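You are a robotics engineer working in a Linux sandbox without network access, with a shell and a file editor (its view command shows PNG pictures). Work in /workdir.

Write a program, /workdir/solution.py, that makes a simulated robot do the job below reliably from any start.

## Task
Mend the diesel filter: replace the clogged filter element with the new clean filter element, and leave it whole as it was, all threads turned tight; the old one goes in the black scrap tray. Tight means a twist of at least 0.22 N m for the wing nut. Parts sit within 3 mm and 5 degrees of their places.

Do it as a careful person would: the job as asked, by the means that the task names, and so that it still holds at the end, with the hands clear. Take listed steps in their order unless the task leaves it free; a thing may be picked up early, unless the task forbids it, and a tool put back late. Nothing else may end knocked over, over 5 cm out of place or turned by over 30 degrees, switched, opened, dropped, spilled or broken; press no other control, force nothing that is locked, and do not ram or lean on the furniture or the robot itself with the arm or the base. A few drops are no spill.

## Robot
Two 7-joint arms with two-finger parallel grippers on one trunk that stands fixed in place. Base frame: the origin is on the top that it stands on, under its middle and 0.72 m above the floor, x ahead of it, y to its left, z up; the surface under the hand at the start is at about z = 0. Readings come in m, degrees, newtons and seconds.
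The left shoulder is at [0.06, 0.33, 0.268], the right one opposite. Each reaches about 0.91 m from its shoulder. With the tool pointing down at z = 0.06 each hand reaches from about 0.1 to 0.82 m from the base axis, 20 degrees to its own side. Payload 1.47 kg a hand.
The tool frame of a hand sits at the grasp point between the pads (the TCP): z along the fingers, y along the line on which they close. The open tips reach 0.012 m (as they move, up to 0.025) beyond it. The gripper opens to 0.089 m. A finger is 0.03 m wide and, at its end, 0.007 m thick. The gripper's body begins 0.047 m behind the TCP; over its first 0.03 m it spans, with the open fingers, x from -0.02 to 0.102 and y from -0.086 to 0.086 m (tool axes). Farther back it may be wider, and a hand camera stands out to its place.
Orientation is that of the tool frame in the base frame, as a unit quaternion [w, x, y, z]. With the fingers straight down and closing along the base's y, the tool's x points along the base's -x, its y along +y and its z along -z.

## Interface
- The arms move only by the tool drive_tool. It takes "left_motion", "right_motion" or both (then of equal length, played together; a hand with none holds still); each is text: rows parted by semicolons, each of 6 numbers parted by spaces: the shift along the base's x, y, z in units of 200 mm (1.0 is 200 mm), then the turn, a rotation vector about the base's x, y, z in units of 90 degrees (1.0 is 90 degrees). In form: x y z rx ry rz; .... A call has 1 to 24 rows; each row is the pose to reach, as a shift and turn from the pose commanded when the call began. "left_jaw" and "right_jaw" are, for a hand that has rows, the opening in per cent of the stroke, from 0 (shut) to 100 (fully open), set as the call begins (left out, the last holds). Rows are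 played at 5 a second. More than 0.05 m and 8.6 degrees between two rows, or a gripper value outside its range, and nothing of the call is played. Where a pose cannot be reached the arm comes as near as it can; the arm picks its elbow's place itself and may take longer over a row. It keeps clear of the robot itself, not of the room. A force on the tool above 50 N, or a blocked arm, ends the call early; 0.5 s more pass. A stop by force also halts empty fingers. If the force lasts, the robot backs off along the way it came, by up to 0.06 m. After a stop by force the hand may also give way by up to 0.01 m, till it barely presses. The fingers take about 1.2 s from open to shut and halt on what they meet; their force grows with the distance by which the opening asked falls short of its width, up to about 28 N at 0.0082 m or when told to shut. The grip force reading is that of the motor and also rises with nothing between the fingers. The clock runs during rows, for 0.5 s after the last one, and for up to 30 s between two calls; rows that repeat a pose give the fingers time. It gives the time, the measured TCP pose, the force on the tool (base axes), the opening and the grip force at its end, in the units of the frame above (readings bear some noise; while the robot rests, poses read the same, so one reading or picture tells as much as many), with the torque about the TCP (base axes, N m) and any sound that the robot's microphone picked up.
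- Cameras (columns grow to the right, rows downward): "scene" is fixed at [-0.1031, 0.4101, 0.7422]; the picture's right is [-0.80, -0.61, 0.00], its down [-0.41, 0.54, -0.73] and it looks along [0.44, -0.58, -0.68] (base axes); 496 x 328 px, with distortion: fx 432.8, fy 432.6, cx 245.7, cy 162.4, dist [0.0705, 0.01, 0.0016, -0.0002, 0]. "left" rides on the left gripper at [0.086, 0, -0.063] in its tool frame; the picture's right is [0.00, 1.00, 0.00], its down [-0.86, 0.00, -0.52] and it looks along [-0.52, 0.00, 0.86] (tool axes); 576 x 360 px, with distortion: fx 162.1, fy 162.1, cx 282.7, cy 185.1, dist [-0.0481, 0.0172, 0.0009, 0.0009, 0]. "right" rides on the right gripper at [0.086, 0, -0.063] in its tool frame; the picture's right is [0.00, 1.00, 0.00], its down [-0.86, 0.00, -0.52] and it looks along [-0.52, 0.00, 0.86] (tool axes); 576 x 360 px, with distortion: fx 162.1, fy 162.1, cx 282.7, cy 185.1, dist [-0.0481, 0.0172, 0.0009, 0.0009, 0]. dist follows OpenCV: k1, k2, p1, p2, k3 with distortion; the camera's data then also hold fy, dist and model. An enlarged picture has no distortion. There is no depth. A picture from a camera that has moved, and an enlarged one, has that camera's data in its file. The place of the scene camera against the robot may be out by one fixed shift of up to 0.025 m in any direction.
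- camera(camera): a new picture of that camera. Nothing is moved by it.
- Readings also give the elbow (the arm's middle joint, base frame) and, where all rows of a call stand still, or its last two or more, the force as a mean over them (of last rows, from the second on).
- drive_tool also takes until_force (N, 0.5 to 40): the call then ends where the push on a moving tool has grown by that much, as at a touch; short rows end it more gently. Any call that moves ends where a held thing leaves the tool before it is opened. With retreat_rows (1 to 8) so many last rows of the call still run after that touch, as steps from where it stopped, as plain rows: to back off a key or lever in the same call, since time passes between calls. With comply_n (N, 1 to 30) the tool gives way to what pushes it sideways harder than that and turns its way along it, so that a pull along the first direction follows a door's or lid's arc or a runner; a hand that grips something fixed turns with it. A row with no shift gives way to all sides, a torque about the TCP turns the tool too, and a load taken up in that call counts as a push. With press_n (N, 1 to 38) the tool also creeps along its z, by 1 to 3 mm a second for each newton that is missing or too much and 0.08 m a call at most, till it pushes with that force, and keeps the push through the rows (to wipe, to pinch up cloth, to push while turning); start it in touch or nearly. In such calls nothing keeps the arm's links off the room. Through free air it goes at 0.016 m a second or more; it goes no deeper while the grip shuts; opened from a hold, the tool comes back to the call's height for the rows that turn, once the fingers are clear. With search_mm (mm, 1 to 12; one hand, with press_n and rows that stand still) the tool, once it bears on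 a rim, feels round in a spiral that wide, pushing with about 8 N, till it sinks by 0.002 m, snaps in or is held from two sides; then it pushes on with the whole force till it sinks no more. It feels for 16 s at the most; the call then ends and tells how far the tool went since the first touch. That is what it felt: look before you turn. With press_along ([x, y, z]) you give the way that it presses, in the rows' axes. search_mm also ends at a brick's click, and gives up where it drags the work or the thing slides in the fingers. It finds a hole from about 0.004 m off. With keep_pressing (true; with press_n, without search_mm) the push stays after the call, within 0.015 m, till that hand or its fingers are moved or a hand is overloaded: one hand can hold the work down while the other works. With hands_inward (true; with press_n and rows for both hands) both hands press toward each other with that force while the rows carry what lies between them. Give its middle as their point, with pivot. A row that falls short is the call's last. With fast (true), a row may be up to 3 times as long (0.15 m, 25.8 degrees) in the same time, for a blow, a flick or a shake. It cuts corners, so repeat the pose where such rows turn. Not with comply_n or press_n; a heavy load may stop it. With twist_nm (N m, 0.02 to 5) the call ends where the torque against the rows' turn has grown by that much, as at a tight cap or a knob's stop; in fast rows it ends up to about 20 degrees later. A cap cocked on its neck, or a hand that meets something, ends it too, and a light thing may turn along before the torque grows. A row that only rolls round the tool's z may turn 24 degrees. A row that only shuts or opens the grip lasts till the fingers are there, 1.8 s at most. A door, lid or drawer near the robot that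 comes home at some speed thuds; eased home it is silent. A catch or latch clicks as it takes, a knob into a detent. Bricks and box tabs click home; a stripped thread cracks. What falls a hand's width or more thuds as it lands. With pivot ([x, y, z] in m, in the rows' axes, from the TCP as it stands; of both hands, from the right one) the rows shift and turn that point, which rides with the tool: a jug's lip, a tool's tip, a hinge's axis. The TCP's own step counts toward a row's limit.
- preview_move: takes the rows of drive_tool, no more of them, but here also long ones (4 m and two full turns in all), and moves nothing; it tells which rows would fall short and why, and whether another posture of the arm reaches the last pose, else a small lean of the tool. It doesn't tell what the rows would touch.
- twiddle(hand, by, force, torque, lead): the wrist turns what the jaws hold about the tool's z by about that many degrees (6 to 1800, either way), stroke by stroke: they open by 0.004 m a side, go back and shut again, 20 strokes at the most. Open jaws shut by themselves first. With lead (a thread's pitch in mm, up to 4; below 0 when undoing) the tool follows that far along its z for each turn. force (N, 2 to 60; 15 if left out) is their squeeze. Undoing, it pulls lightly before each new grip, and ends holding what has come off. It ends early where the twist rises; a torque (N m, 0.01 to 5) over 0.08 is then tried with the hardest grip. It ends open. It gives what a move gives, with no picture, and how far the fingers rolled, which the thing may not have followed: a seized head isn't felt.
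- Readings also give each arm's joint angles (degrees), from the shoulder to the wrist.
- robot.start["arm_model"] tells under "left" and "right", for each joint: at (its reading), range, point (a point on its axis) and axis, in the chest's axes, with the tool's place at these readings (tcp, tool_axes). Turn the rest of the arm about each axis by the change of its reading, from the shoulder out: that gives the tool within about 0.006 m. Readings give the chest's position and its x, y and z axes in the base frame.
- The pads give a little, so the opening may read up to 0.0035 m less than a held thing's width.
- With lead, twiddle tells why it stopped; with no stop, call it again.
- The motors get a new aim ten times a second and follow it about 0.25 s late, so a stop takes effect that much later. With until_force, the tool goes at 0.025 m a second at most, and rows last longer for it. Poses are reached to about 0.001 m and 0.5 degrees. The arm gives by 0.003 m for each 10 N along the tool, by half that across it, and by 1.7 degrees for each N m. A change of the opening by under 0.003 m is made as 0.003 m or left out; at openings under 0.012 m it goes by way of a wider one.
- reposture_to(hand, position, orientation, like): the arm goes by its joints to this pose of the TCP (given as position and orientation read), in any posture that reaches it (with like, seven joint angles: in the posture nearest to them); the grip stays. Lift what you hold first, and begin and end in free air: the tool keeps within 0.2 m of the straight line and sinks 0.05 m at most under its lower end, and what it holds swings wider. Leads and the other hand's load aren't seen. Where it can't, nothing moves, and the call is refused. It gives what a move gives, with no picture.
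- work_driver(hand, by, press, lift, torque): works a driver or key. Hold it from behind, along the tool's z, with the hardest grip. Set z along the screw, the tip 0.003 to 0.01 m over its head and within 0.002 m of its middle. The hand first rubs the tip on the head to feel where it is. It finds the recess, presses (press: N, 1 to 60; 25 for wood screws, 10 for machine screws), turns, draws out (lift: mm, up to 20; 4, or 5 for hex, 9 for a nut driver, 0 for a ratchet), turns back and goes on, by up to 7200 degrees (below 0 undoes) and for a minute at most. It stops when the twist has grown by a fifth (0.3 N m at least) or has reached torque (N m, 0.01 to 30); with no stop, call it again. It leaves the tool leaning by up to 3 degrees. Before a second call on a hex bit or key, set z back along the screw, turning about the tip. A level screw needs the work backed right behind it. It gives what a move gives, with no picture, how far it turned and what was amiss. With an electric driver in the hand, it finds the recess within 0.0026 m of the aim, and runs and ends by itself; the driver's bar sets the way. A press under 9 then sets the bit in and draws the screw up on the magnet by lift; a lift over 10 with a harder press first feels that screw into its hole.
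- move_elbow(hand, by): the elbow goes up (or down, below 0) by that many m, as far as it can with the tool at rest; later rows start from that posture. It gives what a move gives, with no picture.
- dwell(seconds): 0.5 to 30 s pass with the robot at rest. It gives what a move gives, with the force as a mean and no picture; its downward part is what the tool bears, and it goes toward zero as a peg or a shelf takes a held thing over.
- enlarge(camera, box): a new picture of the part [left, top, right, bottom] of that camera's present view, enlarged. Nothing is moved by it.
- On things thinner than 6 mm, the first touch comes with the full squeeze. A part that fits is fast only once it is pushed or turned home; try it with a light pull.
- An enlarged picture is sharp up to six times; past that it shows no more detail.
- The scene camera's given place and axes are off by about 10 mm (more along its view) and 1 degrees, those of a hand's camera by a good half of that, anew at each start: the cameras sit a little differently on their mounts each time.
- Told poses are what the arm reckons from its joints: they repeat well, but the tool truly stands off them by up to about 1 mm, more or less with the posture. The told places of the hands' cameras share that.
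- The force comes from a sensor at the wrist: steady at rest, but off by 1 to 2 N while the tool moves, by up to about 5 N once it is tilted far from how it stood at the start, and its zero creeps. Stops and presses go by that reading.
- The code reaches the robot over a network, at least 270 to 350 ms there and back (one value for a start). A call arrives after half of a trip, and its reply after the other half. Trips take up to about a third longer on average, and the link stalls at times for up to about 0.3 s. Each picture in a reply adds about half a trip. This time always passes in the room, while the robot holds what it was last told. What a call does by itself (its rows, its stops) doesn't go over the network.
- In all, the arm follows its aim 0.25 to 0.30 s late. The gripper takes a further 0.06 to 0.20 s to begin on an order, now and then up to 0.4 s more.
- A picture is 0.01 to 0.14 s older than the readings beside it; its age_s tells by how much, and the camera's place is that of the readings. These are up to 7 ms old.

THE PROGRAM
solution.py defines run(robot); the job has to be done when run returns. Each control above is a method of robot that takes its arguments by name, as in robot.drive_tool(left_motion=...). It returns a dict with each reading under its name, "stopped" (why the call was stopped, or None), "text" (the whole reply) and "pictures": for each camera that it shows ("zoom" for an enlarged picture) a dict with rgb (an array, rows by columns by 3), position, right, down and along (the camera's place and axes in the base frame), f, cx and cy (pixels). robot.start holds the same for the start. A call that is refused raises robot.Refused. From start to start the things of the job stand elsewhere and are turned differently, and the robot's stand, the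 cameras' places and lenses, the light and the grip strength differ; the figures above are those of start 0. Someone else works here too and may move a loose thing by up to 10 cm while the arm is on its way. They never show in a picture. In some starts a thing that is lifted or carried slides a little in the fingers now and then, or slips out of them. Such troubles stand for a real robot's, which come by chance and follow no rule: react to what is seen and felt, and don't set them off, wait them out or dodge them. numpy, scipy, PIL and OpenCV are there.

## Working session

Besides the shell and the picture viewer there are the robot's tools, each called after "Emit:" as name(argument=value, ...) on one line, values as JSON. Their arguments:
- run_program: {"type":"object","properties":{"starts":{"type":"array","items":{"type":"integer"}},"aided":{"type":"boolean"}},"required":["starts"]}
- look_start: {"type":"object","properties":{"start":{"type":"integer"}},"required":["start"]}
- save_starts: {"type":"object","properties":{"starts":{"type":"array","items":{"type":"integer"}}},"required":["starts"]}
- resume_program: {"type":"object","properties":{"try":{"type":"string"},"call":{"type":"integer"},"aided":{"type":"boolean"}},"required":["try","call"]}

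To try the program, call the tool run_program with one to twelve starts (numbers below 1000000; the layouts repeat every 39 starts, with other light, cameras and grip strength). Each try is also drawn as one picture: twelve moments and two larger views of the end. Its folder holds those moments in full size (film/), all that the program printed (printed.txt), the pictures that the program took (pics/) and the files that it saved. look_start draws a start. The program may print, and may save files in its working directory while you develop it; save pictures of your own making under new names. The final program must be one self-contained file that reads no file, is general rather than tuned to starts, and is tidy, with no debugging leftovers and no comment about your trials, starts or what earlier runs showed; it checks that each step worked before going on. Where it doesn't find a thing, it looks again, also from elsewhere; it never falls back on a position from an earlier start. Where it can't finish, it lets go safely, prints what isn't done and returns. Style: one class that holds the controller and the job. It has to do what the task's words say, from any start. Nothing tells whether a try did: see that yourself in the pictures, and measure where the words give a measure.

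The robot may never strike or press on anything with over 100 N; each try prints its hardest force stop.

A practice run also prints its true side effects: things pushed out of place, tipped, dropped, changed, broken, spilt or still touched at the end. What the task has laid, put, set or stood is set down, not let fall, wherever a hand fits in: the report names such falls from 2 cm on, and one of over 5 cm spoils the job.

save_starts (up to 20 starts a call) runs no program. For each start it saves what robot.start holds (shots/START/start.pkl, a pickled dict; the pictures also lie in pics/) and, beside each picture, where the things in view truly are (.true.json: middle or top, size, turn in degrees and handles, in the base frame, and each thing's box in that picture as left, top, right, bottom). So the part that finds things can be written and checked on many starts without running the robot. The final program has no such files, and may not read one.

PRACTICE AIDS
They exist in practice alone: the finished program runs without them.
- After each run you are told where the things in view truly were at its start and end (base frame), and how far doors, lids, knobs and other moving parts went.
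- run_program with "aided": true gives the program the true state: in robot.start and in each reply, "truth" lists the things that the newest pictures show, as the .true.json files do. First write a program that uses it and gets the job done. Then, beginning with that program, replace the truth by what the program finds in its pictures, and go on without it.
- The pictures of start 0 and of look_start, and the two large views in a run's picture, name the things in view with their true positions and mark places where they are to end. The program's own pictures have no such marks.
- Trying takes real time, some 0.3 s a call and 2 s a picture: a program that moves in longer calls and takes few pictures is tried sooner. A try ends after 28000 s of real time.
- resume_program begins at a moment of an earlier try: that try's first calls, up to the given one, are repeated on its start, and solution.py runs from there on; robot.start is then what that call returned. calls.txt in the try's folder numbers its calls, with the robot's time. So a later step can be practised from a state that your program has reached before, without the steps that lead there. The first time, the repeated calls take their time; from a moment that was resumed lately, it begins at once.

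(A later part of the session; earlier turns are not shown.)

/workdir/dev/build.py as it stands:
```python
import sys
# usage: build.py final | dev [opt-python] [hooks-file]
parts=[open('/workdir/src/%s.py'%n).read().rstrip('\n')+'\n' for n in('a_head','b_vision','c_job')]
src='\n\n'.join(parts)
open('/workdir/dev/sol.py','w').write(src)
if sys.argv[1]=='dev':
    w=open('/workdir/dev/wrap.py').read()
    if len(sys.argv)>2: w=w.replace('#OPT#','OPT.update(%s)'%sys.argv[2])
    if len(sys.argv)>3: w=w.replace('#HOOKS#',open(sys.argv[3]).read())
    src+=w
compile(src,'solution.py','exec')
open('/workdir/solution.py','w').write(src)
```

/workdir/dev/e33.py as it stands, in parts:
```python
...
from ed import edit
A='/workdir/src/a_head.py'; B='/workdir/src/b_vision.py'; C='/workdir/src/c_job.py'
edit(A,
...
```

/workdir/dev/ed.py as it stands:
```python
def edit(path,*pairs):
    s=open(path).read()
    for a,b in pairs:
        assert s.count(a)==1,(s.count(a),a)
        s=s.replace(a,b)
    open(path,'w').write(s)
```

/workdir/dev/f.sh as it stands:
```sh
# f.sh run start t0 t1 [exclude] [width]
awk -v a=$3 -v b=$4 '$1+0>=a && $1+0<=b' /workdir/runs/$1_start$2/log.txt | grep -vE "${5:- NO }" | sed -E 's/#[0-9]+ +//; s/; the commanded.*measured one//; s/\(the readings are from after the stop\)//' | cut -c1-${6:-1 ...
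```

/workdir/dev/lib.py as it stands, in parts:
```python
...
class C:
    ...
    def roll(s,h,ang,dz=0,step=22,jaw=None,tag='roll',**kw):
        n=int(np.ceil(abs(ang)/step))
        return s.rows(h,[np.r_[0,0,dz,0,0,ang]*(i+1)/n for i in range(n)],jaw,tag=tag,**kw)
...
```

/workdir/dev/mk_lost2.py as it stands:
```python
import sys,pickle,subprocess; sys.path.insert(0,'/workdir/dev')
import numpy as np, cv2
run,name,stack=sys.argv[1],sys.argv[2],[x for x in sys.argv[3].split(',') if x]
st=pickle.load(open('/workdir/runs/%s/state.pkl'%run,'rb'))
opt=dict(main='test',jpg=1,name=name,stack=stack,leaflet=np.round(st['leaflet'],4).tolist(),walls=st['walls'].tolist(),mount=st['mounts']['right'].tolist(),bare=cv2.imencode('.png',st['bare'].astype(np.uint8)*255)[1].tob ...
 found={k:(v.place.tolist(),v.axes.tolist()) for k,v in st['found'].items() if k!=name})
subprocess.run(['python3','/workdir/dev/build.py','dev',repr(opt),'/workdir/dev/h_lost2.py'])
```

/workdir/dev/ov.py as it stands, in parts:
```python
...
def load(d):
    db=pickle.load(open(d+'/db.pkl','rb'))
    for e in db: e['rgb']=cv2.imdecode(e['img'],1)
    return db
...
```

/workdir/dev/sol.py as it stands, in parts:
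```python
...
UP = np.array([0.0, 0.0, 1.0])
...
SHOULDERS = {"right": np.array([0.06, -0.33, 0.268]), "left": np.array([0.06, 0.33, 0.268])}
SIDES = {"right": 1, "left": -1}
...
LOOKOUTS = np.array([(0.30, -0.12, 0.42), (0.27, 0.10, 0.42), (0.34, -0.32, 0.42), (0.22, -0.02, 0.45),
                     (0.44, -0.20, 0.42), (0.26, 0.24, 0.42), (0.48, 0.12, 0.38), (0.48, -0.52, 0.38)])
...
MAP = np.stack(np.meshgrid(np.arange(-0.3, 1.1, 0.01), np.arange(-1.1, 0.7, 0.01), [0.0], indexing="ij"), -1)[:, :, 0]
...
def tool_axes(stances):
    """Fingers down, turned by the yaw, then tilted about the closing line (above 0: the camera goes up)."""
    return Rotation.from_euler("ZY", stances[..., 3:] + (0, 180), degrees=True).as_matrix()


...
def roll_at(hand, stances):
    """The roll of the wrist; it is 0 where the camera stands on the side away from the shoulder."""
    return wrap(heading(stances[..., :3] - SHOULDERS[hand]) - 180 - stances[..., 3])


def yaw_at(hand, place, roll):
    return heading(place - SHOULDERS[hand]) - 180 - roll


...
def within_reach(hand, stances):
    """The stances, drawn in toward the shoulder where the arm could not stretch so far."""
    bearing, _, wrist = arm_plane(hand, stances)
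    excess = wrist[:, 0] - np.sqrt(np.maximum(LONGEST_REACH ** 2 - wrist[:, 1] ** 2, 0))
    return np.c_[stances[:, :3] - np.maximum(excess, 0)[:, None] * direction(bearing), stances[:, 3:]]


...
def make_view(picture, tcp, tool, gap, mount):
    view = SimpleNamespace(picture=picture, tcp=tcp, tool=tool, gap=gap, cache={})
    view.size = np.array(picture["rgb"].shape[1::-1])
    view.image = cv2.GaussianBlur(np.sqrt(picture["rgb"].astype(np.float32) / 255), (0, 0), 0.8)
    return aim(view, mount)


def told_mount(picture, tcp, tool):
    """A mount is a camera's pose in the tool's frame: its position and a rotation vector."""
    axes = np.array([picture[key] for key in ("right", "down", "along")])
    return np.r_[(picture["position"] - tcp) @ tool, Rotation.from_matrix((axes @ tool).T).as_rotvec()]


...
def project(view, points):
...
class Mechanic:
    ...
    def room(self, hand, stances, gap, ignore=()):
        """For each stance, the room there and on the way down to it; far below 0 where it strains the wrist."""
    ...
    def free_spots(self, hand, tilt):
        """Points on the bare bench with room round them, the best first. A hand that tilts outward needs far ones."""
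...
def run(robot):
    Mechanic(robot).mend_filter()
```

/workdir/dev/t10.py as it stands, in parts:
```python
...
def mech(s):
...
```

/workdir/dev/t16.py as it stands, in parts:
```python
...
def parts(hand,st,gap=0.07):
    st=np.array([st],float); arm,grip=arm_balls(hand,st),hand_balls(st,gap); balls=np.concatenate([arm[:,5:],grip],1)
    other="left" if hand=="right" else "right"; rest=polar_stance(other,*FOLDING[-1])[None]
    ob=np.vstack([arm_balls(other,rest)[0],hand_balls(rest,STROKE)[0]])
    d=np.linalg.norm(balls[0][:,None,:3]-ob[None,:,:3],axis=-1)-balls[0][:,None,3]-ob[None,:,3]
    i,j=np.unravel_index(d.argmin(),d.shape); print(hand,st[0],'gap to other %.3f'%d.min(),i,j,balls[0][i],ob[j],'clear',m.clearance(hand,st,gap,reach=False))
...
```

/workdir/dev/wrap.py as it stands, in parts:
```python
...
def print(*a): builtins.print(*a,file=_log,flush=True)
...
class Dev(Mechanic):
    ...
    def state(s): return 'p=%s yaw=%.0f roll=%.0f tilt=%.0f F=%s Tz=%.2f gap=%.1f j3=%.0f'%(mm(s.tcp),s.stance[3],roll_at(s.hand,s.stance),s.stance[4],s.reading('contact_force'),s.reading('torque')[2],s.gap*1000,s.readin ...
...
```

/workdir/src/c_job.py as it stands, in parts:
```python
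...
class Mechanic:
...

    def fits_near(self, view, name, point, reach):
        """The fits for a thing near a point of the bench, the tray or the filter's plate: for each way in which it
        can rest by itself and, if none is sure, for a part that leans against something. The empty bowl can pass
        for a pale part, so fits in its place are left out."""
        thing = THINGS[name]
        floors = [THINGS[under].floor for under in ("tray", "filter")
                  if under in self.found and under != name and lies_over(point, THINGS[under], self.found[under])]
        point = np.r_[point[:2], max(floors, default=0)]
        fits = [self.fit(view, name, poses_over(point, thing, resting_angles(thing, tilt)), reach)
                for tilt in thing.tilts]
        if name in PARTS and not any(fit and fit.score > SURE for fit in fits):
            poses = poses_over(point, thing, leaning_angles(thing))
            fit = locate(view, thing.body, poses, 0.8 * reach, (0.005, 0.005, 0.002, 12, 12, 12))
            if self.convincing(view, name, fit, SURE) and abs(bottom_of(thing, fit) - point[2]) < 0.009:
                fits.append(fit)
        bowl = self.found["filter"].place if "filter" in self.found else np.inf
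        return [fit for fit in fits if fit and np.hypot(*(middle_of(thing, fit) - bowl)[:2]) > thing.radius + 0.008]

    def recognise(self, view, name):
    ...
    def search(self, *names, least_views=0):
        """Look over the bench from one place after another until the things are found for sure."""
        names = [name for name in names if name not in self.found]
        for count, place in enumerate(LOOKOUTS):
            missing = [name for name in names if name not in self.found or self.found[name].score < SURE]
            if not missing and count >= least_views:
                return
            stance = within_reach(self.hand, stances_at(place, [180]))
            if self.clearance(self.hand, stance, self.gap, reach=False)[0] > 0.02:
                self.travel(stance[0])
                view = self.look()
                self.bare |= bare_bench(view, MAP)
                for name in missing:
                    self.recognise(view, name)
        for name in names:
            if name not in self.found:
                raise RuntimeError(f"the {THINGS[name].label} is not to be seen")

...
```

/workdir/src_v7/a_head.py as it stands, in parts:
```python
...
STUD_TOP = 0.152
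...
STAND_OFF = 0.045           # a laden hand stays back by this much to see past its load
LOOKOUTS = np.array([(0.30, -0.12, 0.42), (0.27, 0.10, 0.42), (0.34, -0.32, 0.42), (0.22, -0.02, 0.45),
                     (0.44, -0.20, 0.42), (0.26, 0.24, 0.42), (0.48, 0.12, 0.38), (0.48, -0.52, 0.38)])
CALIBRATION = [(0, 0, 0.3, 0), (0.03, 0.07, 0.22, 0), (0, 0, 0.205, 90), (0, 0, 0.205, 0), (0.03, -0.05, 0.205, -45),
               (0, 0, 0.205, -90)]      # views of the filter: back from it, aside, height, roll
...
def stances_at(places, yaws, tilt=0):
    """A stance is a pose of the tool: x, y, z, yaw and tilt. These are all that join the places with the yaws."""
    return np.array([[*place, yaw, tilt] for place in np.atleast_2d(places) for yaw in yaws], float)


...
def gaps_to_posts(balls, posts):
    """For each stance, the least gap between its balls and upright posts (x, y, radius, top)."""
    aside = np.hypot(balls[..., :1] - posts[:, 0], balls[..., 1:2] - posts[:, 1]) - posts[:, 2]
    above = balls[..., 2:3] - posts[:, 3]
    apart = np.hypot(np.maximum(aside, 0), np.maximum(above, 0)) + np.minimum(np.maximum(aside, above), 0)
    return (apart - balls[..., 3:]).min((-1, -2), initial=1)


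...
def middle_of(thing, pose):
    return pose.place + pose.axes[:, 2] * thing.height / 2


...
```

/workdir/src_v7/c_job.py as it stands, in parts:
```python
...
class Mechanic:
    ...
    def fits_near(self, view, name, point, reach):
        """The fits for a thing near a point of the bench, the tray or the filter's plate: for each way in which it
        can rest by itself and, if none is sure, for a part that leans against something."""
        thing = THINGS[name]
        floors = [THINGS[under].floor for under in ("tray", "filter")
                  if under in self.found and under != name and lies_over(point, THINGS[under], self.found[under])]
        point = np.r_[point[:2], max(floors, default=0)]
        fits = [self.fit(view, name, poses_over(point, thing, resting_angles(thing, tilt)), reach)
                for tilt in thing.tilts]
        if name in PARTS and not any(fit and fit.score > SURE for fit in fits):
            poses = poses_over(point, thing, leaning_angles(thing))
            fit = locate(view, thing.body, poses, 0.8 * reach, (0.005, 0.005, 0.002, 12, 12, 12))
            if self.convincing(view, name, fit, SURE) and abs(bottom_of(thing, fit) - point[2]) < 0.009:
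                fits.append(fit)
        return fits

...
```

```bash
cd /workdir && sh dev/f.sh 040 142 0 2000 zzzz 200 | head -150
```

```text
 587 put_on new
 590 elbow [ 26.6 -45.2   8.2 121.4   6.1 103.6  -6.3]
 594 elbow [ 28.6 -53.3  12.6 160.7  10.6  72.4  -6.8]
 594 fit[0] new NO s=0.15 c=0.27 [223.6 -175.1 24.3] y134 t0 err=[-521.4 316.9 34.8] tilt=90
 594 fit[0] new NO s=0.19 c=0.29 [220.2 -170.8 21.0] y134 t0 err=[-524.9 321.1 31.5] tilt=90
 601 elbow [ 12.7 -29.7  19.  110.9   9.1  97.4  30.4]
 601 recognise new
 601 fit[2] new NO s=0.29 c=0.55 [224.3 -178.2 7.0] y-0 t0 err=[-520.7 313.8 17.5] tilt=90
 601 fit[2] new NO s=0.25 c=0.43 [192.6 -179.7 34.0] y94 t90 err=[-515.0 314.7 7.0] tilt=90
 601 fit[2] new ok s=0.60 c=0.50 [245.0 -166.5 109.0] y-0 t161 err=[-512.2 324.8 46.6] tilt=90
 601 fit[3] new NO s=0.07 c=0.79 [423.6 453.6 0.0] y0 t0 err=[-321.4 945.6 10.5] tilt=90
 601 fit[3] new NO s=0.14 c=0.99 [404.2 444.5 27.0] y90 t90 err=[-303.3 936.6 0.0] tilt=90
 601 fit[3] new NO s=0.23 c=0.45 [496.1 416.0 13.2] y69 t41 err=[-249.0 932.6 14.5] tilt=90
 609 recognise new
 609 fit[5] new NO s=0.24 c=0.19 [209.7 -103.1 7.0] y-0 t0 err=[-535.3 388.9 17.5] tilt=90
 609 fit[5] new NO s=0.31 c=0.06 [195.4 -79.9 34.0] y45 t90 err=[-523.2 385.6 7.0] tilt=90
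 609 fit[5] new ok s=0.50 c=0.33 [239.3 -138.5 107.1] y60 t150 err=[-515.1 337.1 47.7] tilt=90
 609 fit[6] new NO s=0.13 c=0.17 [235.8 -219.4 0.0] y-0 t0 err=[-509.2 272.6 10.5] tilt=90
 609 fit[6] new NO s=0.28 c=0.24 [264.0 -231.3 27.0] y-132 t90 err=[-508.8 285.9 0.0] tilt=90
 609 fit[6] new NO s=0.24 c=0.26 [174.0 -207.8 27.7] y-144 t28 err=[-586.3 275.0 33.6] tilt=90
 609 fit[7] new NO s=0.15 c=0.00 [23.6 10.1 0.0] y-0 t0 err=[-721.4 502.1 10.5] tilt=90
 609 fit[7] new NO s=0.18 c=0.47 [-7.4 60.3 27.0] y-77 t90 err=[-789.0 544.0 0.0] tilt=90
 609 fit[7] new NO s=0.33 c=0.63 [-68.4 53.3 22.7] y17 t41 err=[-790.0 553.1 24.0] tilt=90
 609 fit[8] new NO s=0.18 c=0.29 [209.8 -185.1 7.0] y-0 t0 err=[-535.2 306.9 17.5] tilt=90
 609 fit[8] new NO s=0.26 c=0.27 [194.5 -188.5 34.0] y108 t90 err=[-514.8 315.1 7.0] tilt=90
 609 fit[8] new ok s=0.52 c=0.34 [208.0 -182.5 20.4] y48 t30 err=[-525.3 323.9 26.1] tilt=90
 609 fit[9] new NO s=0.08 c=0.59 [-12.2 507.9 0.0] y0 t0 err=[-757.2 999.9 10.5] tilt=90
 609 fit[9] new NO s=0.17 c=0.08 [-65.1 498.5 27.0] y-180 t90 err=[-810.2 1028.0 0.0] tilt=90
 609 fit[9] new NO s=0.30 c=0.01 [-26.2 513.9 73.2] y-42 t130 err=[-791.3 1026.5 22.1] tilt=90
 628 recognise new
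 628 fit[11] new NO s=0.27 c=0.41 [247.7 -187.5 7.0] y-0 t0 err=[-497.3 304.5 17.5] tilt=90
 628 fit[11] new NO s=0.27 c=0.56 [224.3 -216.6 34.0] y180 t90 err=[-520.5 312.9 7.0] tilt=90
 628 fit[11] new ok s=0.54 c=0.61 [209.4 -171.9 26.5] y-24 t31 err=[-518.5 311.4 31.7] tilt=90
 628 fit[12] new NO s=0.18 c=0.11 [589.8 -234.0 0.0] y-0 t0 err=[-155.2 258.0 10.5] tilt=90
 628 fit[12] new NO s=0.39 c=0.11 [590.2 -264.2 27.0] y178 t90 err=[-153.6 265.3 0.0] tilt=90
 628 fit[12] new NO s=0.38 c=0.09 [587.6 -265.6 41.7] y-97 t98 err=[-154.2 263.4 9.7] tilt=90
 628 fit[13] new NO s=0.23 c=0.40 [244.9 -187.7 0.0] y-0 t0 err=[-500.1 304.3 10.5] tilt=90
 628 fit[13] new NO s=0.30 c=0.02 [318.7 -224.7 27.0] y-136 t90 err=[-452.4 294.3 0.0] tilt=90
 628 fit[13] new NO s=0.39 c=0.06 [263.4 -168.3 45.9] y133 t107 err=[-456.4 298.2 7.8] tilt=90
 628 fit[14] new NO s=0.21 c=0.55 [216.1 -171.8 7.0] y0 t0 err=[-528.9 320.2 17.5] tilt=90
 628 fit[14] new NO s=0.26 c=0.63 [232.8 -143.7 34.0] y-29 t90 err=[-530.3 315.5 7.0] tilt=90
 628 fit[14] new NO s=0.29 c=0.50 [234.5 -174.4 34.3] y168 t29 err=[-528.7 320.0 40.0] tilt=90
 628 fit[15] new NO s=0.14 c=0.63 [-3.3 642.1 0.0] y-0 t0 err=[-748.3 1134.1 10.5] tilt=90
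 628 fit[15] new NO s=0.13 c=0.78 [-20.3 678.3 27.0] y25 t90 err=[-749.4 1136.3 0.0] tilt=90
 628 fit[15] new NO s=0.17 c=1.01 [4.0 606.0 18.1] y18 t45 err=[-714.5 1098.8 17.6] tilt=90
 628 fit[16] new NO s=0.17 c=0.52 [-13.9 -635.3 0.0] y0 t0 err=[-758.9 -143.3 10.5] tilt=90
 628 fit[16] new NO s=0.19 c=0.51 [4.4 -623.5 27.0] y-57 t90 err=[-772.0 -151.9 0.0] tilt=90
 628 fit[16] new NO s=0.19 c=0.98 [-70.6 -667.3 18.2] y-17 t45 err=[-789.3 -174.5 18.0] tilt=90
 628 fit[17] new NO s=0.44 c=0.01 [602.5 -78.1 0.0] y-0 t0 err=[-142.5 413.9 10.5] tilt=90
 628 fit[17] new NO s=0.25 c=0.08 [587.4 -116.5 27.0] y164 t90 err=[-147.6 411.6 0.0] tilt=90
 628 fit[17] new NO s=0.59 c=0.03 [593.7 -99.9 18.0] y86 t41 err=[-149.5 416.8 19.1] tilt=90
 628 fit[18] new NO s=0.17 c=0.07 [18.2 -409.8 0.0] y0 t0 err=[-726.8 82.2 10.5] tilt=90
 628 fit[18] new NO s=0.22 c=0.53 [-62.0 -435.6 27.0] y0 t90 err=[-807.0 18.9 0.0] tilt=90
 628 fit[18] new NO s=0.26 c=0.72 [-16.0 -452.9 73.4] y8 t135 err=[-787.0 33.4 19.9] tilt=90
 628 fit[19] new NO s=0.29 c=0.40 [248.0 -184.1 7.0] y0 t0 err=[-497.0 307.9 17.5] tilt=90
 628 fit[19] new NO s=0.31 c=0.03 [320.6 -226.3 34.0] y-135 t90 err=[-450.6 292.4 7.0] tilt=90
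 628 fit[19] new ok s=0.51 c=0.64 [229.9 -160.7 39.9] y-72 t32 err=[-507.9 313.1 44.9] tilt=90
 661 elbow [ 20.4 -24.4  29.4  99.7  11.8 101.6  50.1]
 661 recognise new
 661 fit[21] new NO s=0.30 c=0.35 [226.1 -177.2 7.0] y0 t0 err=[-518.9 314.8 17.5] tilt=90
 661 fit[21] new NO s=0.31 c=0.30 [263.4 -162.2 34.0] y-73 t90 err=[-517.5 318.7 7.0] tilt=90
 661 fit[21] new ok s=0.57 c=0.35 [238.3 -156.8 95.4] y36 t162 err=[-516.0 328.3 32.8] tilt=90
 661 fit[22] new NO s=0.22 c=0.00 [25.9 -0.7 0.0] y0 t0 err=[-719.1 491.3 10.5] tilt=90
 661 fit[22] new NO s=0.32 c=0.01 [-4.4 42.1 27.0] y2 t90 err=[-748.1 496.7 0.0] tilt=90
 661 fit[22] new NO s=0.38 c=0.04 [-5.1 26.5 23.1] y-24 t33 err=[-732.3 508.2 27.5] tilt=90
 661 fit[23] new NO s=0.06 c=0.99 [423.1 454.5 0.0] y-0 t0 err=[-321.9 946.5 10.5] tilt=90
 661 fit[23] new NO s=0.16 c=0.99 [335.5 445.7 27.0] y90 t90 err=[-372.0 937.8 0.0] tilt=90
 661 fit[23] new NO s=0.14 c=0.97 [377.4 423.8 8.0] y28 t48 err=[-367.4 943.6 6.2] tilt=90
 673 recognise new
 673 fit[25] new NO s=0.21 c=0.31 [254.4 -176.3 7.0] y0 t0 err=[-490.6 315.7 17.5] tilt=90
 673 fit[25] new NO s=0.28 c=0.53 [204.2 -147.5 34.0] y30 t90 err=[-522.3 311.9 7.0] tilt=90
 673 fit[25] new ok s=0.58 c=0.62 [209.9 -161.1 20.6] y-24 t30 err=[-517.2 325.0 26.1] tilt=90
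 673 fit[26] new NO s=0.18 c=0.85 [585.8 -126.6 0.0] y0 t0 err=[-159.2 365.4 10.5] tilt=90
 673 fit[26] new NO s=0.23 c=0.66 [557.7 -119.5 27.0] y89 t90 err=[-149.8 372.0 0.0] tilt=90
 673 fit[26] new NO s=0.36 c=0.61 [608.6 -117.5 8.2] y144 t19 err=[-146.4 381.3 16.7] tilt=90
 673 fit[27] new NO s=0.20 c=0.10 [142.1 -135.9 7.0] y0 t0 err=[-602.9 356.1 17.5] tilt=90
 673 fit[27] new NO s=0.21 c=0.33 [202.5 -162.1 34.0] y-123 t90 err=[-574.1 350.1 7.0] tilt=90
 673 fit[27] new NO s=0.28 c=0.10 [180.6 -130.9 89.3] y12 t153 err=[-581.0 357.3 28.9] tilt=90
 686 recognise new
 686 fit[29] new NO s=0.25 c=0.26 [247.6 -145.4 7.0] y0 t0 err=[-497.4 346.6 17.5] tilt=90
 686 fit[29] new NO s=0.29 c=0.41 [185.2 -179.6 34.0] y79 t90 err=[-523.1 305.1 7.0] tilt=90
 686 fit[29] new ok s=0.50 c=0.48 [197.6 -181.9 29.2] y34 t45 err=[-525.0 324.3 28.7] tilt=90
 686 fit[30] new NO s=0.20 c=0.54 [607.7 -44.9 0.0] y0 t0 err=[-137.3 447.1 10.5] tilt=90
 686 fit[30] new NO s=0.23 c=0.51 [592.5 -102.3 27.0] y165 t90 err=[-142.8 426.0 0.0] tilt=90
 686 fit[30] new NO s=0.22 c=0.45 [602.1 -48.7 73.6] y77 t139 err=[-147.7 419.0 18.4] tilt=90
 686 fit[31] new NO s=0.12 c=0.61 [-70.0 50.2 0.0] y-0 t0 err=[-815.0 542.2 10.5] tilt=90
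 686 fit[31] new NO s=0.16 c=0.03 [-54.0 103.6 27.0] y-90 t90 err=[-836.5 595.6 0.0] tilt=90
 686 fit[31] new NO s=0.35 c=0.64 [-5.4 75.0 66.0] y7 t125 err=[-780.8 563.6 17.3] tilt=90
 686 fit[32] new NO s=0.20 c=0.28 [194.9 -189.1 7.0] y0 t0 err=[-550.1 302.9 17.5] tilt=90
 686 fit[32] new NO s=0.29 c=0.41 [185.3 -178.8 34.0] y78 t90 err=[-523.0 305.6 7.0] tilt=90
 686 fit[32] new ok s=0.49 c=0.46 [243.0 -155.5 80.6] y25 t136 err=[-523.8 321.9 26.8] tilt=90
 686 fit[33] new NO s=0.15 c=0.25 [692.2 35.5 0.0] y0 t0 err=[-52.8 527.5 10.5] tilt=90
 686 fit[33] new ok s=0.36 c=0.49 [688.2 97.6 27.0] y-3 t90 err=[-58.5 552.1 0.0] tilt=90
 686 fit[33] new NO s=0.30 c=0.33 [658.4 71.6 24.2] y1 t75 err=[-50.3 562.5 6.8] tilt=90
 686 fit[34] new NO s=0.26 c=0.91 [590.5 85.7 0.0] y-0 t0 err=[-154.5 577.7 10.5] tilt=90
 686 fit[34] new ok s=0.35 c=0.89 [564.6 76.3 27.0] y88 t90 err=[-142.9 566.9 0.0] tilt=90
 686 fit[34] new NO s=0.35 c=0.92 [581.6 76.6 42.1] y-0 t75 err=[-127.1 567.3 24.5] tilt=90
 686 fit[35] new NO s=0.13 c=0.80 [586.6 -34.3 0.0] y-0 t0 err=[-158.4 457.7 10.5] tilt=90
 686 fit[35] new NO s=0.26 c=0.85 [563.9 56.3 27.0] y88 t90 err=[-143.6 547.0 0.0] tilt=90
 686 fit[35] new NO s=0.24 c=0.85 [589.2 14.9 21.9] y86 t54 err=[-155.5 537.1 17.1] tilt=90
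 712 recognise new
 712 fit[37] new NO s=0.23 c=0.37 [253.7 -204.8 7.0] y-0 t0 err=[-491.3 287.2 17.5] tilt=90
 712 fit[37] new NO s=0.26 c=0.40 [265.7 -204.4 34.0] y-135 t90 err=[-505.7 314.2 7.0] tilt=90
 712 fit[37] new NO s=0.44 c=0.54 [250.5 -207.3 73.0] y-36 t125 err=[-518.6 303.6 24.4] tilt=90
 712 fit[38] new NO s=0.05 c=0.07 [62.6 180.3 0.0] y-0 t0 err=[-682.4 672.3 10.5] tilt=90
 712 fit[38] new NO s=0.10 c=0.17 [107.7 185.4 27.0] y-122 t90 err=[-669.2 697.2 0.0] tilt=90
 712 fit[38] new NO s=0.13 c=0.30 [71.8 193.9 17.6] y-17 t42 err=[-648.9 679.3 18.4] tilt=90
 712 fit[39] new NO s=0.14 c=0.31 [166.4 295.5 0.0] y0 t0 err=[-578.6 787.5 10.5] tilt=90
 712 fit[39] new NO s=0.17 c=0.01 [232.4 301.6 27.0] y-90 t90 err=[-550.1 793.4 0.0] tilt=90
 712 fit[39] new NO s=0.18 c=0.01 [166.3 314.0 27.4] y-36 t78 err=[-549.4 783.9 8.3] tilt=90
 712 fit[40] new NO s=0.08 c=0.03 [537.6 -113.3 0.0] y0 t0 err=[-207.4 378.7 10.5] tilt=90
 712 fit[40] new NO s=0.15 c=0.19 [591.3 -195.9 27.0] y-121 t90 err=[-185.8 315.4 0.0] tilt=90
 712 fit[40] new NO s=0.23 c=0.17 [529.9 -182.0 43.8] y-36 t80 err=[-184.5 289.5 23.6] tilt=90
 712 fit[41] new NO s=0.07 c=0.06 [22.3 -583.2 0.0] y-0 t0 err=[-722.7 -91.2 10.5] tilt=90
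 712 fit[41] new NO s=0.20 c=0.16 [-58.2 -559.0 27.0] y-0 t90 err=[-803.5 -104.5 0.0] tilt=90
 712 fit[41] new NO s=0.23 c=0.11 [-4.5 -596.3 66.2] y-7 t126 err=[-779.6 -99.6 17.3] tilt=90
 712 fit[42] new NO s=0.11 c=0.65 [624.3 -10.0 0.0] y0 t0 err=[-120.7 482.0 10.5] tilt=90
 712 fit[42] new NO s=0.15 c=0.79 [605.0 -57.1 27.0] y150 t90 err=[-121.2 467.4 0.0] tilt=90
 712 fit[42] new NO s=0.21 c=0.49 [650.0 0.4 79.3] y36 t150 err=[-110.0 481.5 19.7] tilt=90
 712 fit[43] new NO s=0.19 c=0.36 [259.9 -199.1 7.0] y0 t0 err=[-485.1 292.9 17.5] tilt=90
 712 fit[43] new NO s=0.26 c=0.41 [266.1 -204.9 34.0] y-135 t90 err=[-505.3 313.7 7.0] tilt=90
 712 fit[43] new ok s=0.46 c=0.62 [251.5 -197.4 74.9] y-50 t128 err=[-511.8 317.7 24.8] tilt=90
 712 fit[44] new NO s=0.24 c=0.37 [253.8 -205.2 7.0] y0 t0 err=[-491.2 286.8 17.5] tilt=90
 712 fit[44] new NO s=0.26 c=0.40 [266.2 -205.1 34.0] y-135 t90 err=[-505.2 313.6 7.0] tilt=90
 712 fit[44] new NO s=0.40 c=0.60 [221.9 -149.5 28.8] y-58 t52 err=[-507.7 317.3 24.8] tilt=90
 712 choose new {'right': (35, 3), 'left': (16, -14)}
 712 use right
 712 fetch new
 712 pick_up new
 712 hold moving [687.0 71.1 34.3] roll -55 tilt 0 release 0 merit -55.0
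 712 FAIL pick_up there is no room to take the clean element p=[479.5 -520.0 380.3] yaw=-180 roll=-24 tilt=0 F=[-0.5  0.2  0. ] Tz=0.00 gap=72.7 j3=-6
Trying again: there is no room to take the clean element.
 712 back_off
 738 put_on new
 738 choose new {'right': (35, 3), 'left': (16, -14)}
 738 use right
 738 fetch new
 738 pick_up new
 738 hold moving [687.0 71.1 34.3] roll -55 tilt 0 release 0 merit -55.0
 738 FAIL pick_up there is no room to take the clean element p=[479.9 -519.6 380.2] yaw=-180 roll=-24 tilt=0 F=[-0.6  0.3  0. ] Tz=0.00 gap=88.8 j3=-6
Trying again: there is no room to take the clean element.
 738 back_off
 749 elbow [ 16.2 -31.5   8.8 113.5   4.6  97.7  -5.6]
 749 put_on new
 749 choose new {'right': (35, 3), 'left': (16, -14)}
 749 use right
 749 fetch new
 749 pick_up new
 749 hold moving [687.0 71.1 34.3] roll -55 tilt 0 release 0 merit -55.0
 749 FAIL pick_up there is no room to take the clean element p=[319.8 -180.1 420.4] yaw=-150 roll=-0 tilt=-0 F=[-0.6  0.1  0.2] Tz=0.00 gap=88.8 j3=9
```

View /workdir/runs/040_start142/film.png

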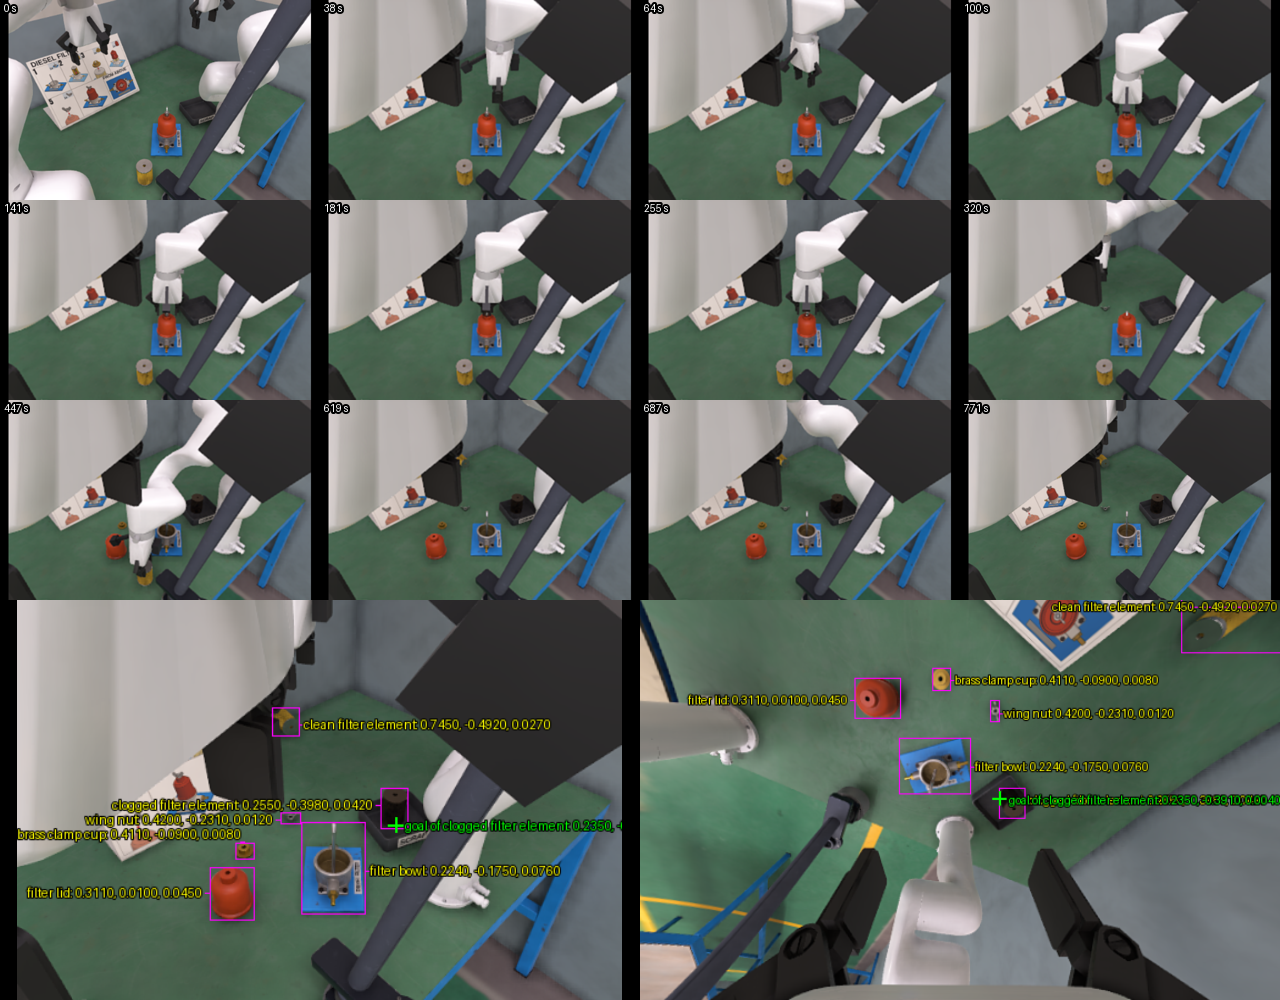

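```bash
cd /workdir && cat dev/t10.py | head -40; cat > dev/t23.py <<'E'
import sys,pickle; sys.path.insert(0,'/workdir/dev')
from sol import *
st=pickle.load(open('/workdir/shots/0/start.pkl','rb'))
pic=st['pictures']['right']; tcp=np.array(st['right_position']); tool=Rotation.from_quat(np.roll(st['right_orientation'],-1)).as_matrix()
mount=told_mount(pic,tcp,tool)
def cover(hand,L):
    s=within_reach(hand,np.array([[*L,0]],float))[0]
    v=make_view(pic,s[:3],tool_axes(s),0.07,mount)
    px=project(v,MAP+0.03*UP); depth=(MAP-v.eye)@v.axes[2]
    ok=(px[...,0]>12)&(px[...,0]<564)&(px[...,1]>12)&(px[...,1]<240)&(depth>0.05)&(np.linalg.norm(MAP-v.eye,axis=-1)<0.7)
    return ok,roll_at(hand,s),s
old=[(*p,180) for p in LOOKOUTS]
new=old[:6]+eval(sys.argv[1])
for hand in SIDES:
  for name,LL in (('old',old),('new',new)):
    if hand=='left' and name=='old': continue
    c=sum(cover(hand,L)[0].astype(int) for L in LL)
    print(hand,name,[round(float(cover(hand,L)[1])) for L in LL[6:]],[cover(hand,L)[2][:3].round(2).tolist() for L in LL[6:]])
    for i in range(115,25,-5): print('%.2f '%MAP[i,0,0]+''.join(str(c[i,j]) if c[i,j] else '.' for j in range(179,10,-3)))
E
python3 dev/build.py final; python3 dev/t23.py "[(0.42,-0.36,0.4,-70),(0.42,-0.02,0.4,100)]"
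```

```text
import sys,json,pickle; sys.path.insert(0,'/workdir/dev')
from sol import *
np.set_printoptions(precision=3,suppress=True,linewidth=200)
class R:
    Refused=Exception
def mech(s):
    th={}
    for c in ('scene','left','right'):
        for t in json.load(open(f'/workdir/shots/{s}/pics/000_{c}.true.json'))['things']: th[t['name']]=t
    r=R(); r.start=pickle.load(open(f'/workdir/shots/{s}/start.pkl','rb'))
    m=Mechanic(r)
    for v in m.lenses.values(): m.bare|=bare_bench(v,MAP)
    m.walls=find_walls(m.bare)
    for k,n in (('filter','filter bowl'),('new','clean filter element'),('tray','black scrap tray')):
        if n in th: m.found[k]=make_pose(np.r_[th[n]['centre'][:2],0],turn(UP,th[n]['yaw']))
    return m,th
if __name__=='__main__':
  for s in range(39):
    m,th=mech(s)
    out='%2d new %s'%(s,m.found['new'].place[:2] if 'new' in m.found else None)
    for h in SIDES:
        out+=' | '+h[0]
        if 'filter' in m.found: out+=' stud %3.0f nut %3.0f'%(1000*m.easiest(h,m.stud_stances('new'),0.073,['filter'])[1],1000*m.stroke_middle(h)[1])
        if 'tray' in m.found: out+=' tray %4.0f'%(1000*m.room_at_tray(h))
        if 'new' in m.found:
            st,w=grasps(THINGS['new'],m.found['new']); b,me=m.easiest(h,st,w+0.025,['new']); b0,me0=m.easiest(h,st[:36],w+0.025,['new'])
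            out+=' new0 %4.0f new %4.0f roll %4.0f tilt %3.0f'%(me0*1000,me*1000,roll_at(h,b),b[4])
    print(out)
right old [47, -24] [[0.47, 0.11, 0.38], [0.48, -0.52, 0.38]]
0.85 .........................................................
0.80 .........................................................
0.75 .........................................................
0.70 .........................................................
0.65 ....11111111112222222222333333333333322222222111111111111
0.60 ..1111111111122222222223333333333333332222222221111111111
0.55 ..1111111111122222333334444444444444443333333332211111111
0.50 ..1111111112233334444445555555555555554444443332222111111
0.45 112233333334466667777778888888888766654444443332222111111
0.40 111333333445556667777777888888888777755544443332222111111
0.35 111333334445556667777777888888888877755544443322222111111
0.30 111233334445555666777777788888888877655544443222222111111
0.25 11112333444555556677777777888888877665554444222222111111.
0.20 111122333444555556677777777788888766555544422222211111...
0.15 .111122234444555555677777777788866665554442222221111.....
0.10 ..111122224444555555577777777766666555533222222111.......
0.05 ...1111222233334444444456666666555443322111111...........
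0.00 ....111122223333344444444555544433332211111..............
right new [-115, 121] [[0.42, -0.36, 0.4], [0.42, -0.02, 0.4]]
0.85 ................1111111122222111111111111................
0.80 ..............111111111122222111111111111111.............
0.75 .............111111111112222221111111111111111...........
0.70 ............11111111111112222211111111111111111..........
0.65 ...........1112222222222233333222222222222222111.........
0.60 ..........11122222222222223333222222222222222221.........
0.55 ..........111222223333333344444333333333333333322........
0.50 ..........12233334444444444555544444444444443332221......
0.45 111122222234466667777777777888877655544444443332221......
0.40 111222222345556667777777777788887666655544443332221......
0.35 111222223345556667777777777778887766655544443322221......
0.30 111222223345555666777777777778887766655544443222221......
0.25 11112222333555556677777777777788766665554444222222.......
0.20 1111222223345555566777777777778886665555444222222........
0.15 .11112222333455555567777777777787666555444222222.........
0.10 ..111122223334555555577777777777766555533222222..........
0.05 ...1111222233335555555567777777676554433222222...........
0.00 ....11112222333335555555566665554444332222211............
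left new [-172, 36] [[0.33, -0.19, 0.4], [0.42, -0.02, 0.4]]
0.85 ................1111111111111............................
0.80 ..............1111111122222221111........................
0.75 .............11111222222222222111111.....................
0.70 ............11111122222222222211111111...................
0.65 ...........11111111222222222221111111111.................
0.60 ..........112222222333333333332222222222211..............
0.55 ..........12222222233333333333322222222222111............
0.50 ..........13333344445555555555544444444444421............
0.45 11112222223557777777788888888887665554444443211..........
0.40 11122222234667777777788888888888666665554444211..........
0.35 11122222334567777777778888888888666665554444111..........
0.30 11122222334567777777778888888888666665554444211..........
0.25 1111222233355777777777788888888866666555444311...........
0.20 1111222223345577777777778888888876665555443211...........
0.15 111112222333455777777777888888877666555443221............
0.10 .1111122223334556777777778888877766555533221.............
0.05 ..11111222233335566777777888877776555433221..............
0.00 ...11111222233333566667777887777654433222................
```

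```bash
cd /workdir && python3 dev/t23.py "[(0.47,-0.52,0.38,90),(0.47,0.12,0.38,-90)]" | tail -38
```

```text
right new [65, -42] [[0.47, -0.52, 0.38], [0.46, 0.11, 0.38]]
0.85 .............11111111111111111.11111111111111111.........
0.80 .............11111111111111112211111111111111111.........
0.75 .............11111111111111122221111111111111111.........
0.70 .............11111111111111222222111111111111111.........
0.65 .............12222222222222333333222222222222111.........
0.60 .............22222222222222333333222222222222221.........
0.55 .............222223333333334444443333333333333321........
0.50 ...........1133334444444444555555444444444443332111......
0.45 111122222223366667777777777888888655544444443332111......
0.40 111222222334456667777777777888888666655544443332111......
0.35 111222223334456667777777777888888766655544443322111......
0.30 111222223334455666777777777888888766655544443222111......
0.25 11112222333445556677777777788888866665554444222211.......
0.20 1111222223334555566777777777888886665555444222221........
0.15 .11112222333355555567777777778886666555444222222.........
0.10 ..1111222233345555555777777777776665555332222221.........
0.05 ...11112222334455555555677777665665544332222221..........
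0.00 ....1111222234444555555556555444333433222221111..........
left new [26, -117] [[0.32, -0.21, 0.38], [0.47, 0.12, 0.38]]
0.85 .............1111111111111111111111......................
0.80 .............111111111111222222111111....................
0.75 .............111111111222222222211111....................
0.70 .............111111122222222222221111....................
0.65 ............1111111222222222222221111....................
0.60 ............2222223333333333333332222111111..............
0.55 ...........1222223333333333333333222211111111............
0.50 ...........2333345555555555555555444433333321............
0.45 11112222222457777888888888888888765553333333211..........
0.40 11122222233567777888888888888888766664443333211..........
0.35 11122222333467777888888888888888766664443333111..........
0.30 11122222333467777888888888888888766664443333111..........
0.25 1111222233345777788888888888888876666444333211...........
0.20 1111222223334577788888888888888866665444332111...........
0.15 111112222333355778888888888888866666544332111............
0.10 .1111122223334556888888888888866666554422111.............
0.05 ..11111222233445567888888888766666555322111..............
0.00 ...11111222234444567778888776666554432111................
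```

```bash
cd /workdir && python3 - <<'E'
import sys; sys.path.insert(0,'dev')
from ed import edit
edit('src/c_job.py',
('''        can rest by itself and, if none is sure, for a part that leans against something. The empty bowl can pass
        for a pale part, so fits in its place are left out."""''',
 '''        can rest by itself and, if none is sure, for a part that leans against something."""'''),
('''        bowl = self.found["filter"].place if "filter" in self.found else np.inf
        return [fit for fit in fits if fit and np.hypot(*(middle_of(thing, fit) - bowl)[:2]) > thing.radius + 0.008]
''','''        return [fit for fit in fits if fit and self.lies_free(thing, fit)]
'''),
('''    def fits_near(self, view, name, point, reach):''',
'''    def lies_free(self, thing, pose):
        """Whether a pose is clear of the bowl and of the leaflet's pictures, which can pass for parts."""
        posts = [post for post in self.leaflet if post[3] > 0.1]
        if "filter" in self.found:
            posts.append((*self.found["filter"].place[:2], thing.radius, STUD_TOP))
        return gaps_to_posts(np.r_[middle_of(thing, pose), 0.008][None], np.reshape(posts, (-1, 4))) > 0

    def fits_near(self, view, name, point, reach):'''),
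('''        for count, place in enumerate(LOOKOUTS):''','''        for count, lookout in enumerate(LOOKOUTS):'''),
('''            stance = within_reach(self.hand, stances_at(place, [180]))
''','''            stance = within_reach(self.hand, np.r_[lookout, 0][None])
'''))
edit('src/a_head.py',
('''LOOKOUTS = np.array([(0.30, -0.12, 0.42), (0.27, 0.10, 0.42), (0.34, -0.32, 0.42), (0.22, -0.02, 0.45),
                     (0.44, -0.20, 0.42), (0.26, 0.24, 0.42), (0.48, 0.12, 0.38), (0.48, -0.52, 0.38)])
''','''LOOKOUTS = [(0.30, -0.12, 0.42, 180), (0.27, 0.10, 0.42, 180), (0.34, -0.32, 0.42, 180), (0.22, -0.02, 0.45, 180),
            (0.44, -0.20, 0.42, 180), (0.26, 0.24, 0.42, 180), (0.47, 0.12, 0.38, -90), (0.47, -0.52, 0.38, 90)]
'''))
E
sed -i 's/old=\[(\*p,180) for p in LOOKOUTS\]/old=list(LOOKOUTS)/' dev/t23.py; python3 dev/mk_lost2.py 039_start142 new ""
```

```text
(no output)
```

Emit:
resume_program(try="039_start142", call=302, aided=true)

```text
start 142: the program ran to its end; ended at 754 s after 76 calls; force stops 0; side effects: none; picture: runs/041_start142/film.png
truly, at the start (base frame, m): filter bowl middle [0.224, -0.175, 0.076], turned -45.0 degrees; clean filter element middle [0.147, 0.006, 0.038], turned 156.0 degrees; filter lid middle [0.224, -0.175, 0.091], turned -45.0 degrees; wing nut middle [0.224, -0.175, 0.147], turned -45.0 degrees; scrap top [0.235, -0.391, 0.004], turned -109.0 degrees; black scrap tray middle [0.235, -0.391, 0.02], turned -109.0 degrees; leaflet middle [0.656, -0.101, 0.133], turned -92.0 degrees
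truly, at the end (base frame, m): filter bowl middle [0.224, -0.175, 0.076], turned -45.0 degrees; clean filter element middle [0.745, -0.492, 0.027], turned 76.0 degrees; brass clamp cup middle [0.411, -0.09, 0.008], turned -80.0 degrees; filter lid middle [0.311, 0.01, 0.045], turned -41.0 degrees; wing nut middle [0.42, -0.231, 0.012], turned 46.0 degrees; clogged filter element middle [0.255, -0.398, 0.042], turned -100.0 degrees; scrap top [0.235, -0.391, 0.004], turned -109.0 degrees
```

```bash
cd /workdir && sh dev/f.sh 041 142 690 2000 " NO " 200 | head -50
```

```text
 711 recognise new
 711 fit[38] new ok s=0.69 c=0.75 [710.6 -483.6 27.0] y76 t90 err=[2.0 -0.6 0.0] tilt=90
 711 choose new {'right': (35, 3), 'left': (16, -14)}
 711 use right
 711 fetch new
 711 pick_up new
 711 hold moving [733.0 -489.2 35.9] roll 1 tilt 33 release 33 merit -173.0
 711 FAIL pick_up there is no room to take the clean element p=[469.7 -519.1 379.8] yaw=-270 roll=65 tilt=-0 F=[-0.5  0.3  0.1] Tz=0.00 gap=72.7 j3=-13
 711 back_off
 721 put_on new
 721 choose new {'right': (35, 3), 'left': (16, -14)}
 721 use right
 721 fetch new
 721 pick_up new
 721 hold moving [733.0 -489.2 35.9] roll 1 tilt 33 release 33 merit -173.0
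 721 FAIL pick_up there is no room to take the clean element p=[469.8 -519.2 379.8] yaw=-270 roll=65 tilt=-0 F=[-0.4  0.4  0.2] Tz=0.01 gap=88.8 j3=-13
 721 back_off
 731 put_on new
 731 choose new {'right': (35, 3), 'left': (16, -14)}
 731 use right
 731 fetch new
 731 pick_up new
 731 hold moving [733.0 -489.2 35.9] roll 1 tilt 33 release 33 merit -173.0
 731 FAIL pick_up there is no room to take the clean element p=[319.8 -180.1 420.2] yaw=-150 roll=0 tilt=-0 F=[-0.5  0.1  0.3] Tz=0.00 gap=88.8 j3=6
 731 back_off
 736 put_on new
 736 choose new {'right': (35, 3), 'left': (16, -14)}
 736 use right
 736 fetch new
 736 pick_up new
 736 hold moving [733.0 -489.2 35.9] roll 1 tilt 33 release 33 merit -173.0
 736 FAIL pick_up there is no room to take the clean element p=[320.1 -180.2 420.3] yaw=-150 roll=0 tilt=-0 F=[-0.6  0.1  0.2] Tz=0.00 gap=88.8 j3=6
 736 back_off
 740 put_on new
 740 choose new {'right': (35, 3), 'left': (16, -14)}
 740 use right
 740 fetch new
 740 pick_up new
 740 hold moving [733.0 -489.2 35.9] roll 1 tilt 33 release 33 merit -173.0
 740 FAIL pick_up there is no room to take the clean element p=[320.0 -180.1 420.3] yaw=-150 roll=-0 tilt=-0 F=[-0.5  0.3  0.1] Tz=0.01 gap=88.8 j3=6
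 740 back_off
 745 put_on new
 745 choose new {'right': (35, 3), 'left': (16, -14)}
 745 use right
 745 fetch new
 745 pick_up new
 745 hold moving [733.0 -489.2 35.9] roll 1 tilt 33 release 33 merit -173.0
 745 FAIL pick_up there is no room to take the clean element p=[320.1 -180.2 420.3] yaw=-150 roll=-0 tilt=-0 F=[-0.5  0.2  0.3] Tz=0.00 gap=88.8 j3=6
 745 back_off
 750 put_on new
```

```bash
cd /workdir && cat > dev/t24.py <<'E'
import sys,pickle,glob; sys.path.insert(0,'/workdir/dev')
from t10 import *
def load(run):
    st=pickle.load(open('/workdir/runs/%s/state.pkl'%run,'rb'))
    m,_=mech(int(run.split('start')[1])%39); m.__dict__.update(st); return m
def spots(m,hand,name):
    sp=m.free_spots(hand,60)
    stances=np.c_[sp+0.04*UP,yaw_at(hand,sp,0),np.full(len(sp),60)]
    return sp,m.room(hand,stances,0.078,[name])
if __name__=='__main__':
    m=load(sys.argv[1]); m.stack=[]
    sp,r=spots(m,'right','new')
    for i,(p,x) in enumerate(zip(sp,r)):
        if x>0: print(i,p[:2],'reach %.2f wall %.2f room %.0f merit %.0f'%(np.linalg.norm((p-SHOULDERS['right'])[:2]),(m.walls[:,2]-m.walls[:,:2]@p[:2]).min(),x*1000,1000*(x-0.0018*np.sqrt(i))))
E
python3 dev/t24.py 039_start142
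```

```text
2 [0.18 0.13] reach 0.48 wall 0.62 room 1 merit -2
13 [0.18 0.17] reach 0.51 wall 0.62 room 9 merit 2
14 [0.25 0.18] reach 0.54 wall 0.55 room 3 merit -4
22 [0.22 0.2 ] reach 0.55 wall 0.58 room 19 merit 10
23 [0.28 0.2 ] reach 0.57 wall 0.52 room 13 merit 5
28 [0.25 0.22] reach 0.58 wall 0.55 room 11 merit 1
35 [0.22 0.24] reach 0.59 wall 0.58 room 0 merit -11
43 [ 0.58 -0.43] reach 0.53 wall 0.22 room 2 merit -9
47 [ 0.58 -0.47] reach 0.54 wall 0.22 room 2 merit -11
50 [ 0.62 -0.43] reach 0.57 wall 0.18 room 20 merit 7
52 [ 0.57 -0.51] reach 0.54 wall 0.23 room 1 merit -12
56 [ 0.62 -0.47] reach 0.58 wall 0.18 room 21 merit 8
57 [ 0.49 -0.6 ] reach 0.51 wall 0.24 room 3 merit -11
59 [ 0.56 -0.55] reach 0.55 wall 0.24 room 4 merit -10
60 [ 0.42 -0.64] reach 0.48 wall 0.20 room 12 merit -2
61 [ 0.66 -0.43] reach 0.61 wall 0.14 room 17 merit 3
62 [ 0.61 -0.51] reach 0.58 wall 0.19 room 20 merit 6
63 [ 0.47 -0.63] reach 0.51 wall 0.21 room 12 merit -3
64 [ 0.54 -0.59] reach 0.55 wall 0.25 room 8 merit -7
65 [ 0.39 -0.67] reach 0.47 wall 0.17 room 19 merit 4
66 [ 0.66 -0.47] reach 0.62 wall 0.14 room 31 merit 17
67 [ 0.6  -0.55] reach 0.58 wall 0.20 room 24 merit 9
68 [ 0.52 -0.62] reach 0.54 wall 0.22 room 13 merit -2
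69 [ 0.45 -0.66] reach 0.51 wall 0.18 room 16 merit 1
71 [ 0.58 -0.58] reach 0.58 wall 0.22 room 22 merit 7
72 [ 0.35 -0.7 ] reach 0.47 wall 0.14 room 28 merit 13
73 [ 0.65 -0.51] reach 0.62 wall 0.15 room 35 merit 20
74 [ 0.5  -0.65] reach 0.54 wall 0.19 room 20 merit 5
75 [ 0.42 -0.69] reach 0.51 wall 0.15 room 25 merit 9
78 [ 0.56 -0.62] reach 0.58 wall 0.22 room 29 merit 13
79 [ 0.39 -0.71] reach 0.50 wall 0.13 room 33 merit 17
80 [ 0.64 -0.55] reach 0.62 wall 0.16 room 35 merit 19
81 [ 0.31 -0.73] reach 0.47 wall 0.11 room 12 merit -4
82 [ 0.48 -0.68] reach 0.55 wall 0.16 room 25 merit 9
83 [ 0.62 -0.58] reach 0.61 wall 0.18 room 35 merit 19
84 [ 0.54 -0.65] reach 0.58 wall 0.19 room 35 merit 19
85 [ 0.6  -0.61] reach 0.61 wall 0.20 room 35 merit 18
89 [ 0.35 -0.74] reach 0.50 wall 0.10 room 5 merit -12
90 [ 0.45 -0.71] reach 0.54 wall 0.13 room 34 merit 17
91 [ 0.52 -0.68] reach 0.58 wall 0.16 room 35 merit 18
92 [ 0.42 -0.73] reach 0.54 wall 0.11 room 21 merit 4
93 [ 0.58 -0.65] reach 0.61 wall 0.19 room 35 merit 18
96 [ 0.5  -0.71] reach 0.58 wall 0.13 room 35 merit 17
98 [ 0.56 -0.68] reach 0.61 wall 0.16 room 35 merit 17
100 [ 0.47 -0.74] reach 0.58 wall 0.10 room 14 merit -4
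102 [ 0.54 -0.71] reach 0.61 wall 0.13 room 35 merit 17
107 [ 0.52 -0.74] reach 0.62 wall 0.10 room 18 merit -1
131 [ 0.4  -0.61] reach 0.44 wall 0.23 room 3 merit -18
134 [ 0.35 -0.66] reach 0.44 wall 0.18 room 16 merit -5
135 [ 0.28 -0.71] reach 0.44 wall 0.13 room 31 merit 10
136 [ 0.31 -0.69] reach 0.44 wall 0.15 room 24 merit 3
140 [ 0.37 -0.63] reach 0.43 wall 0.21 room 13 merit -9
142 [ 0.22 -0.73] reach 0.43 wall 0.11 room 5 merit -16
149 [ 0.24 -0.7 ] reach 0.41 wall 0.14 room 26 merit 4
```

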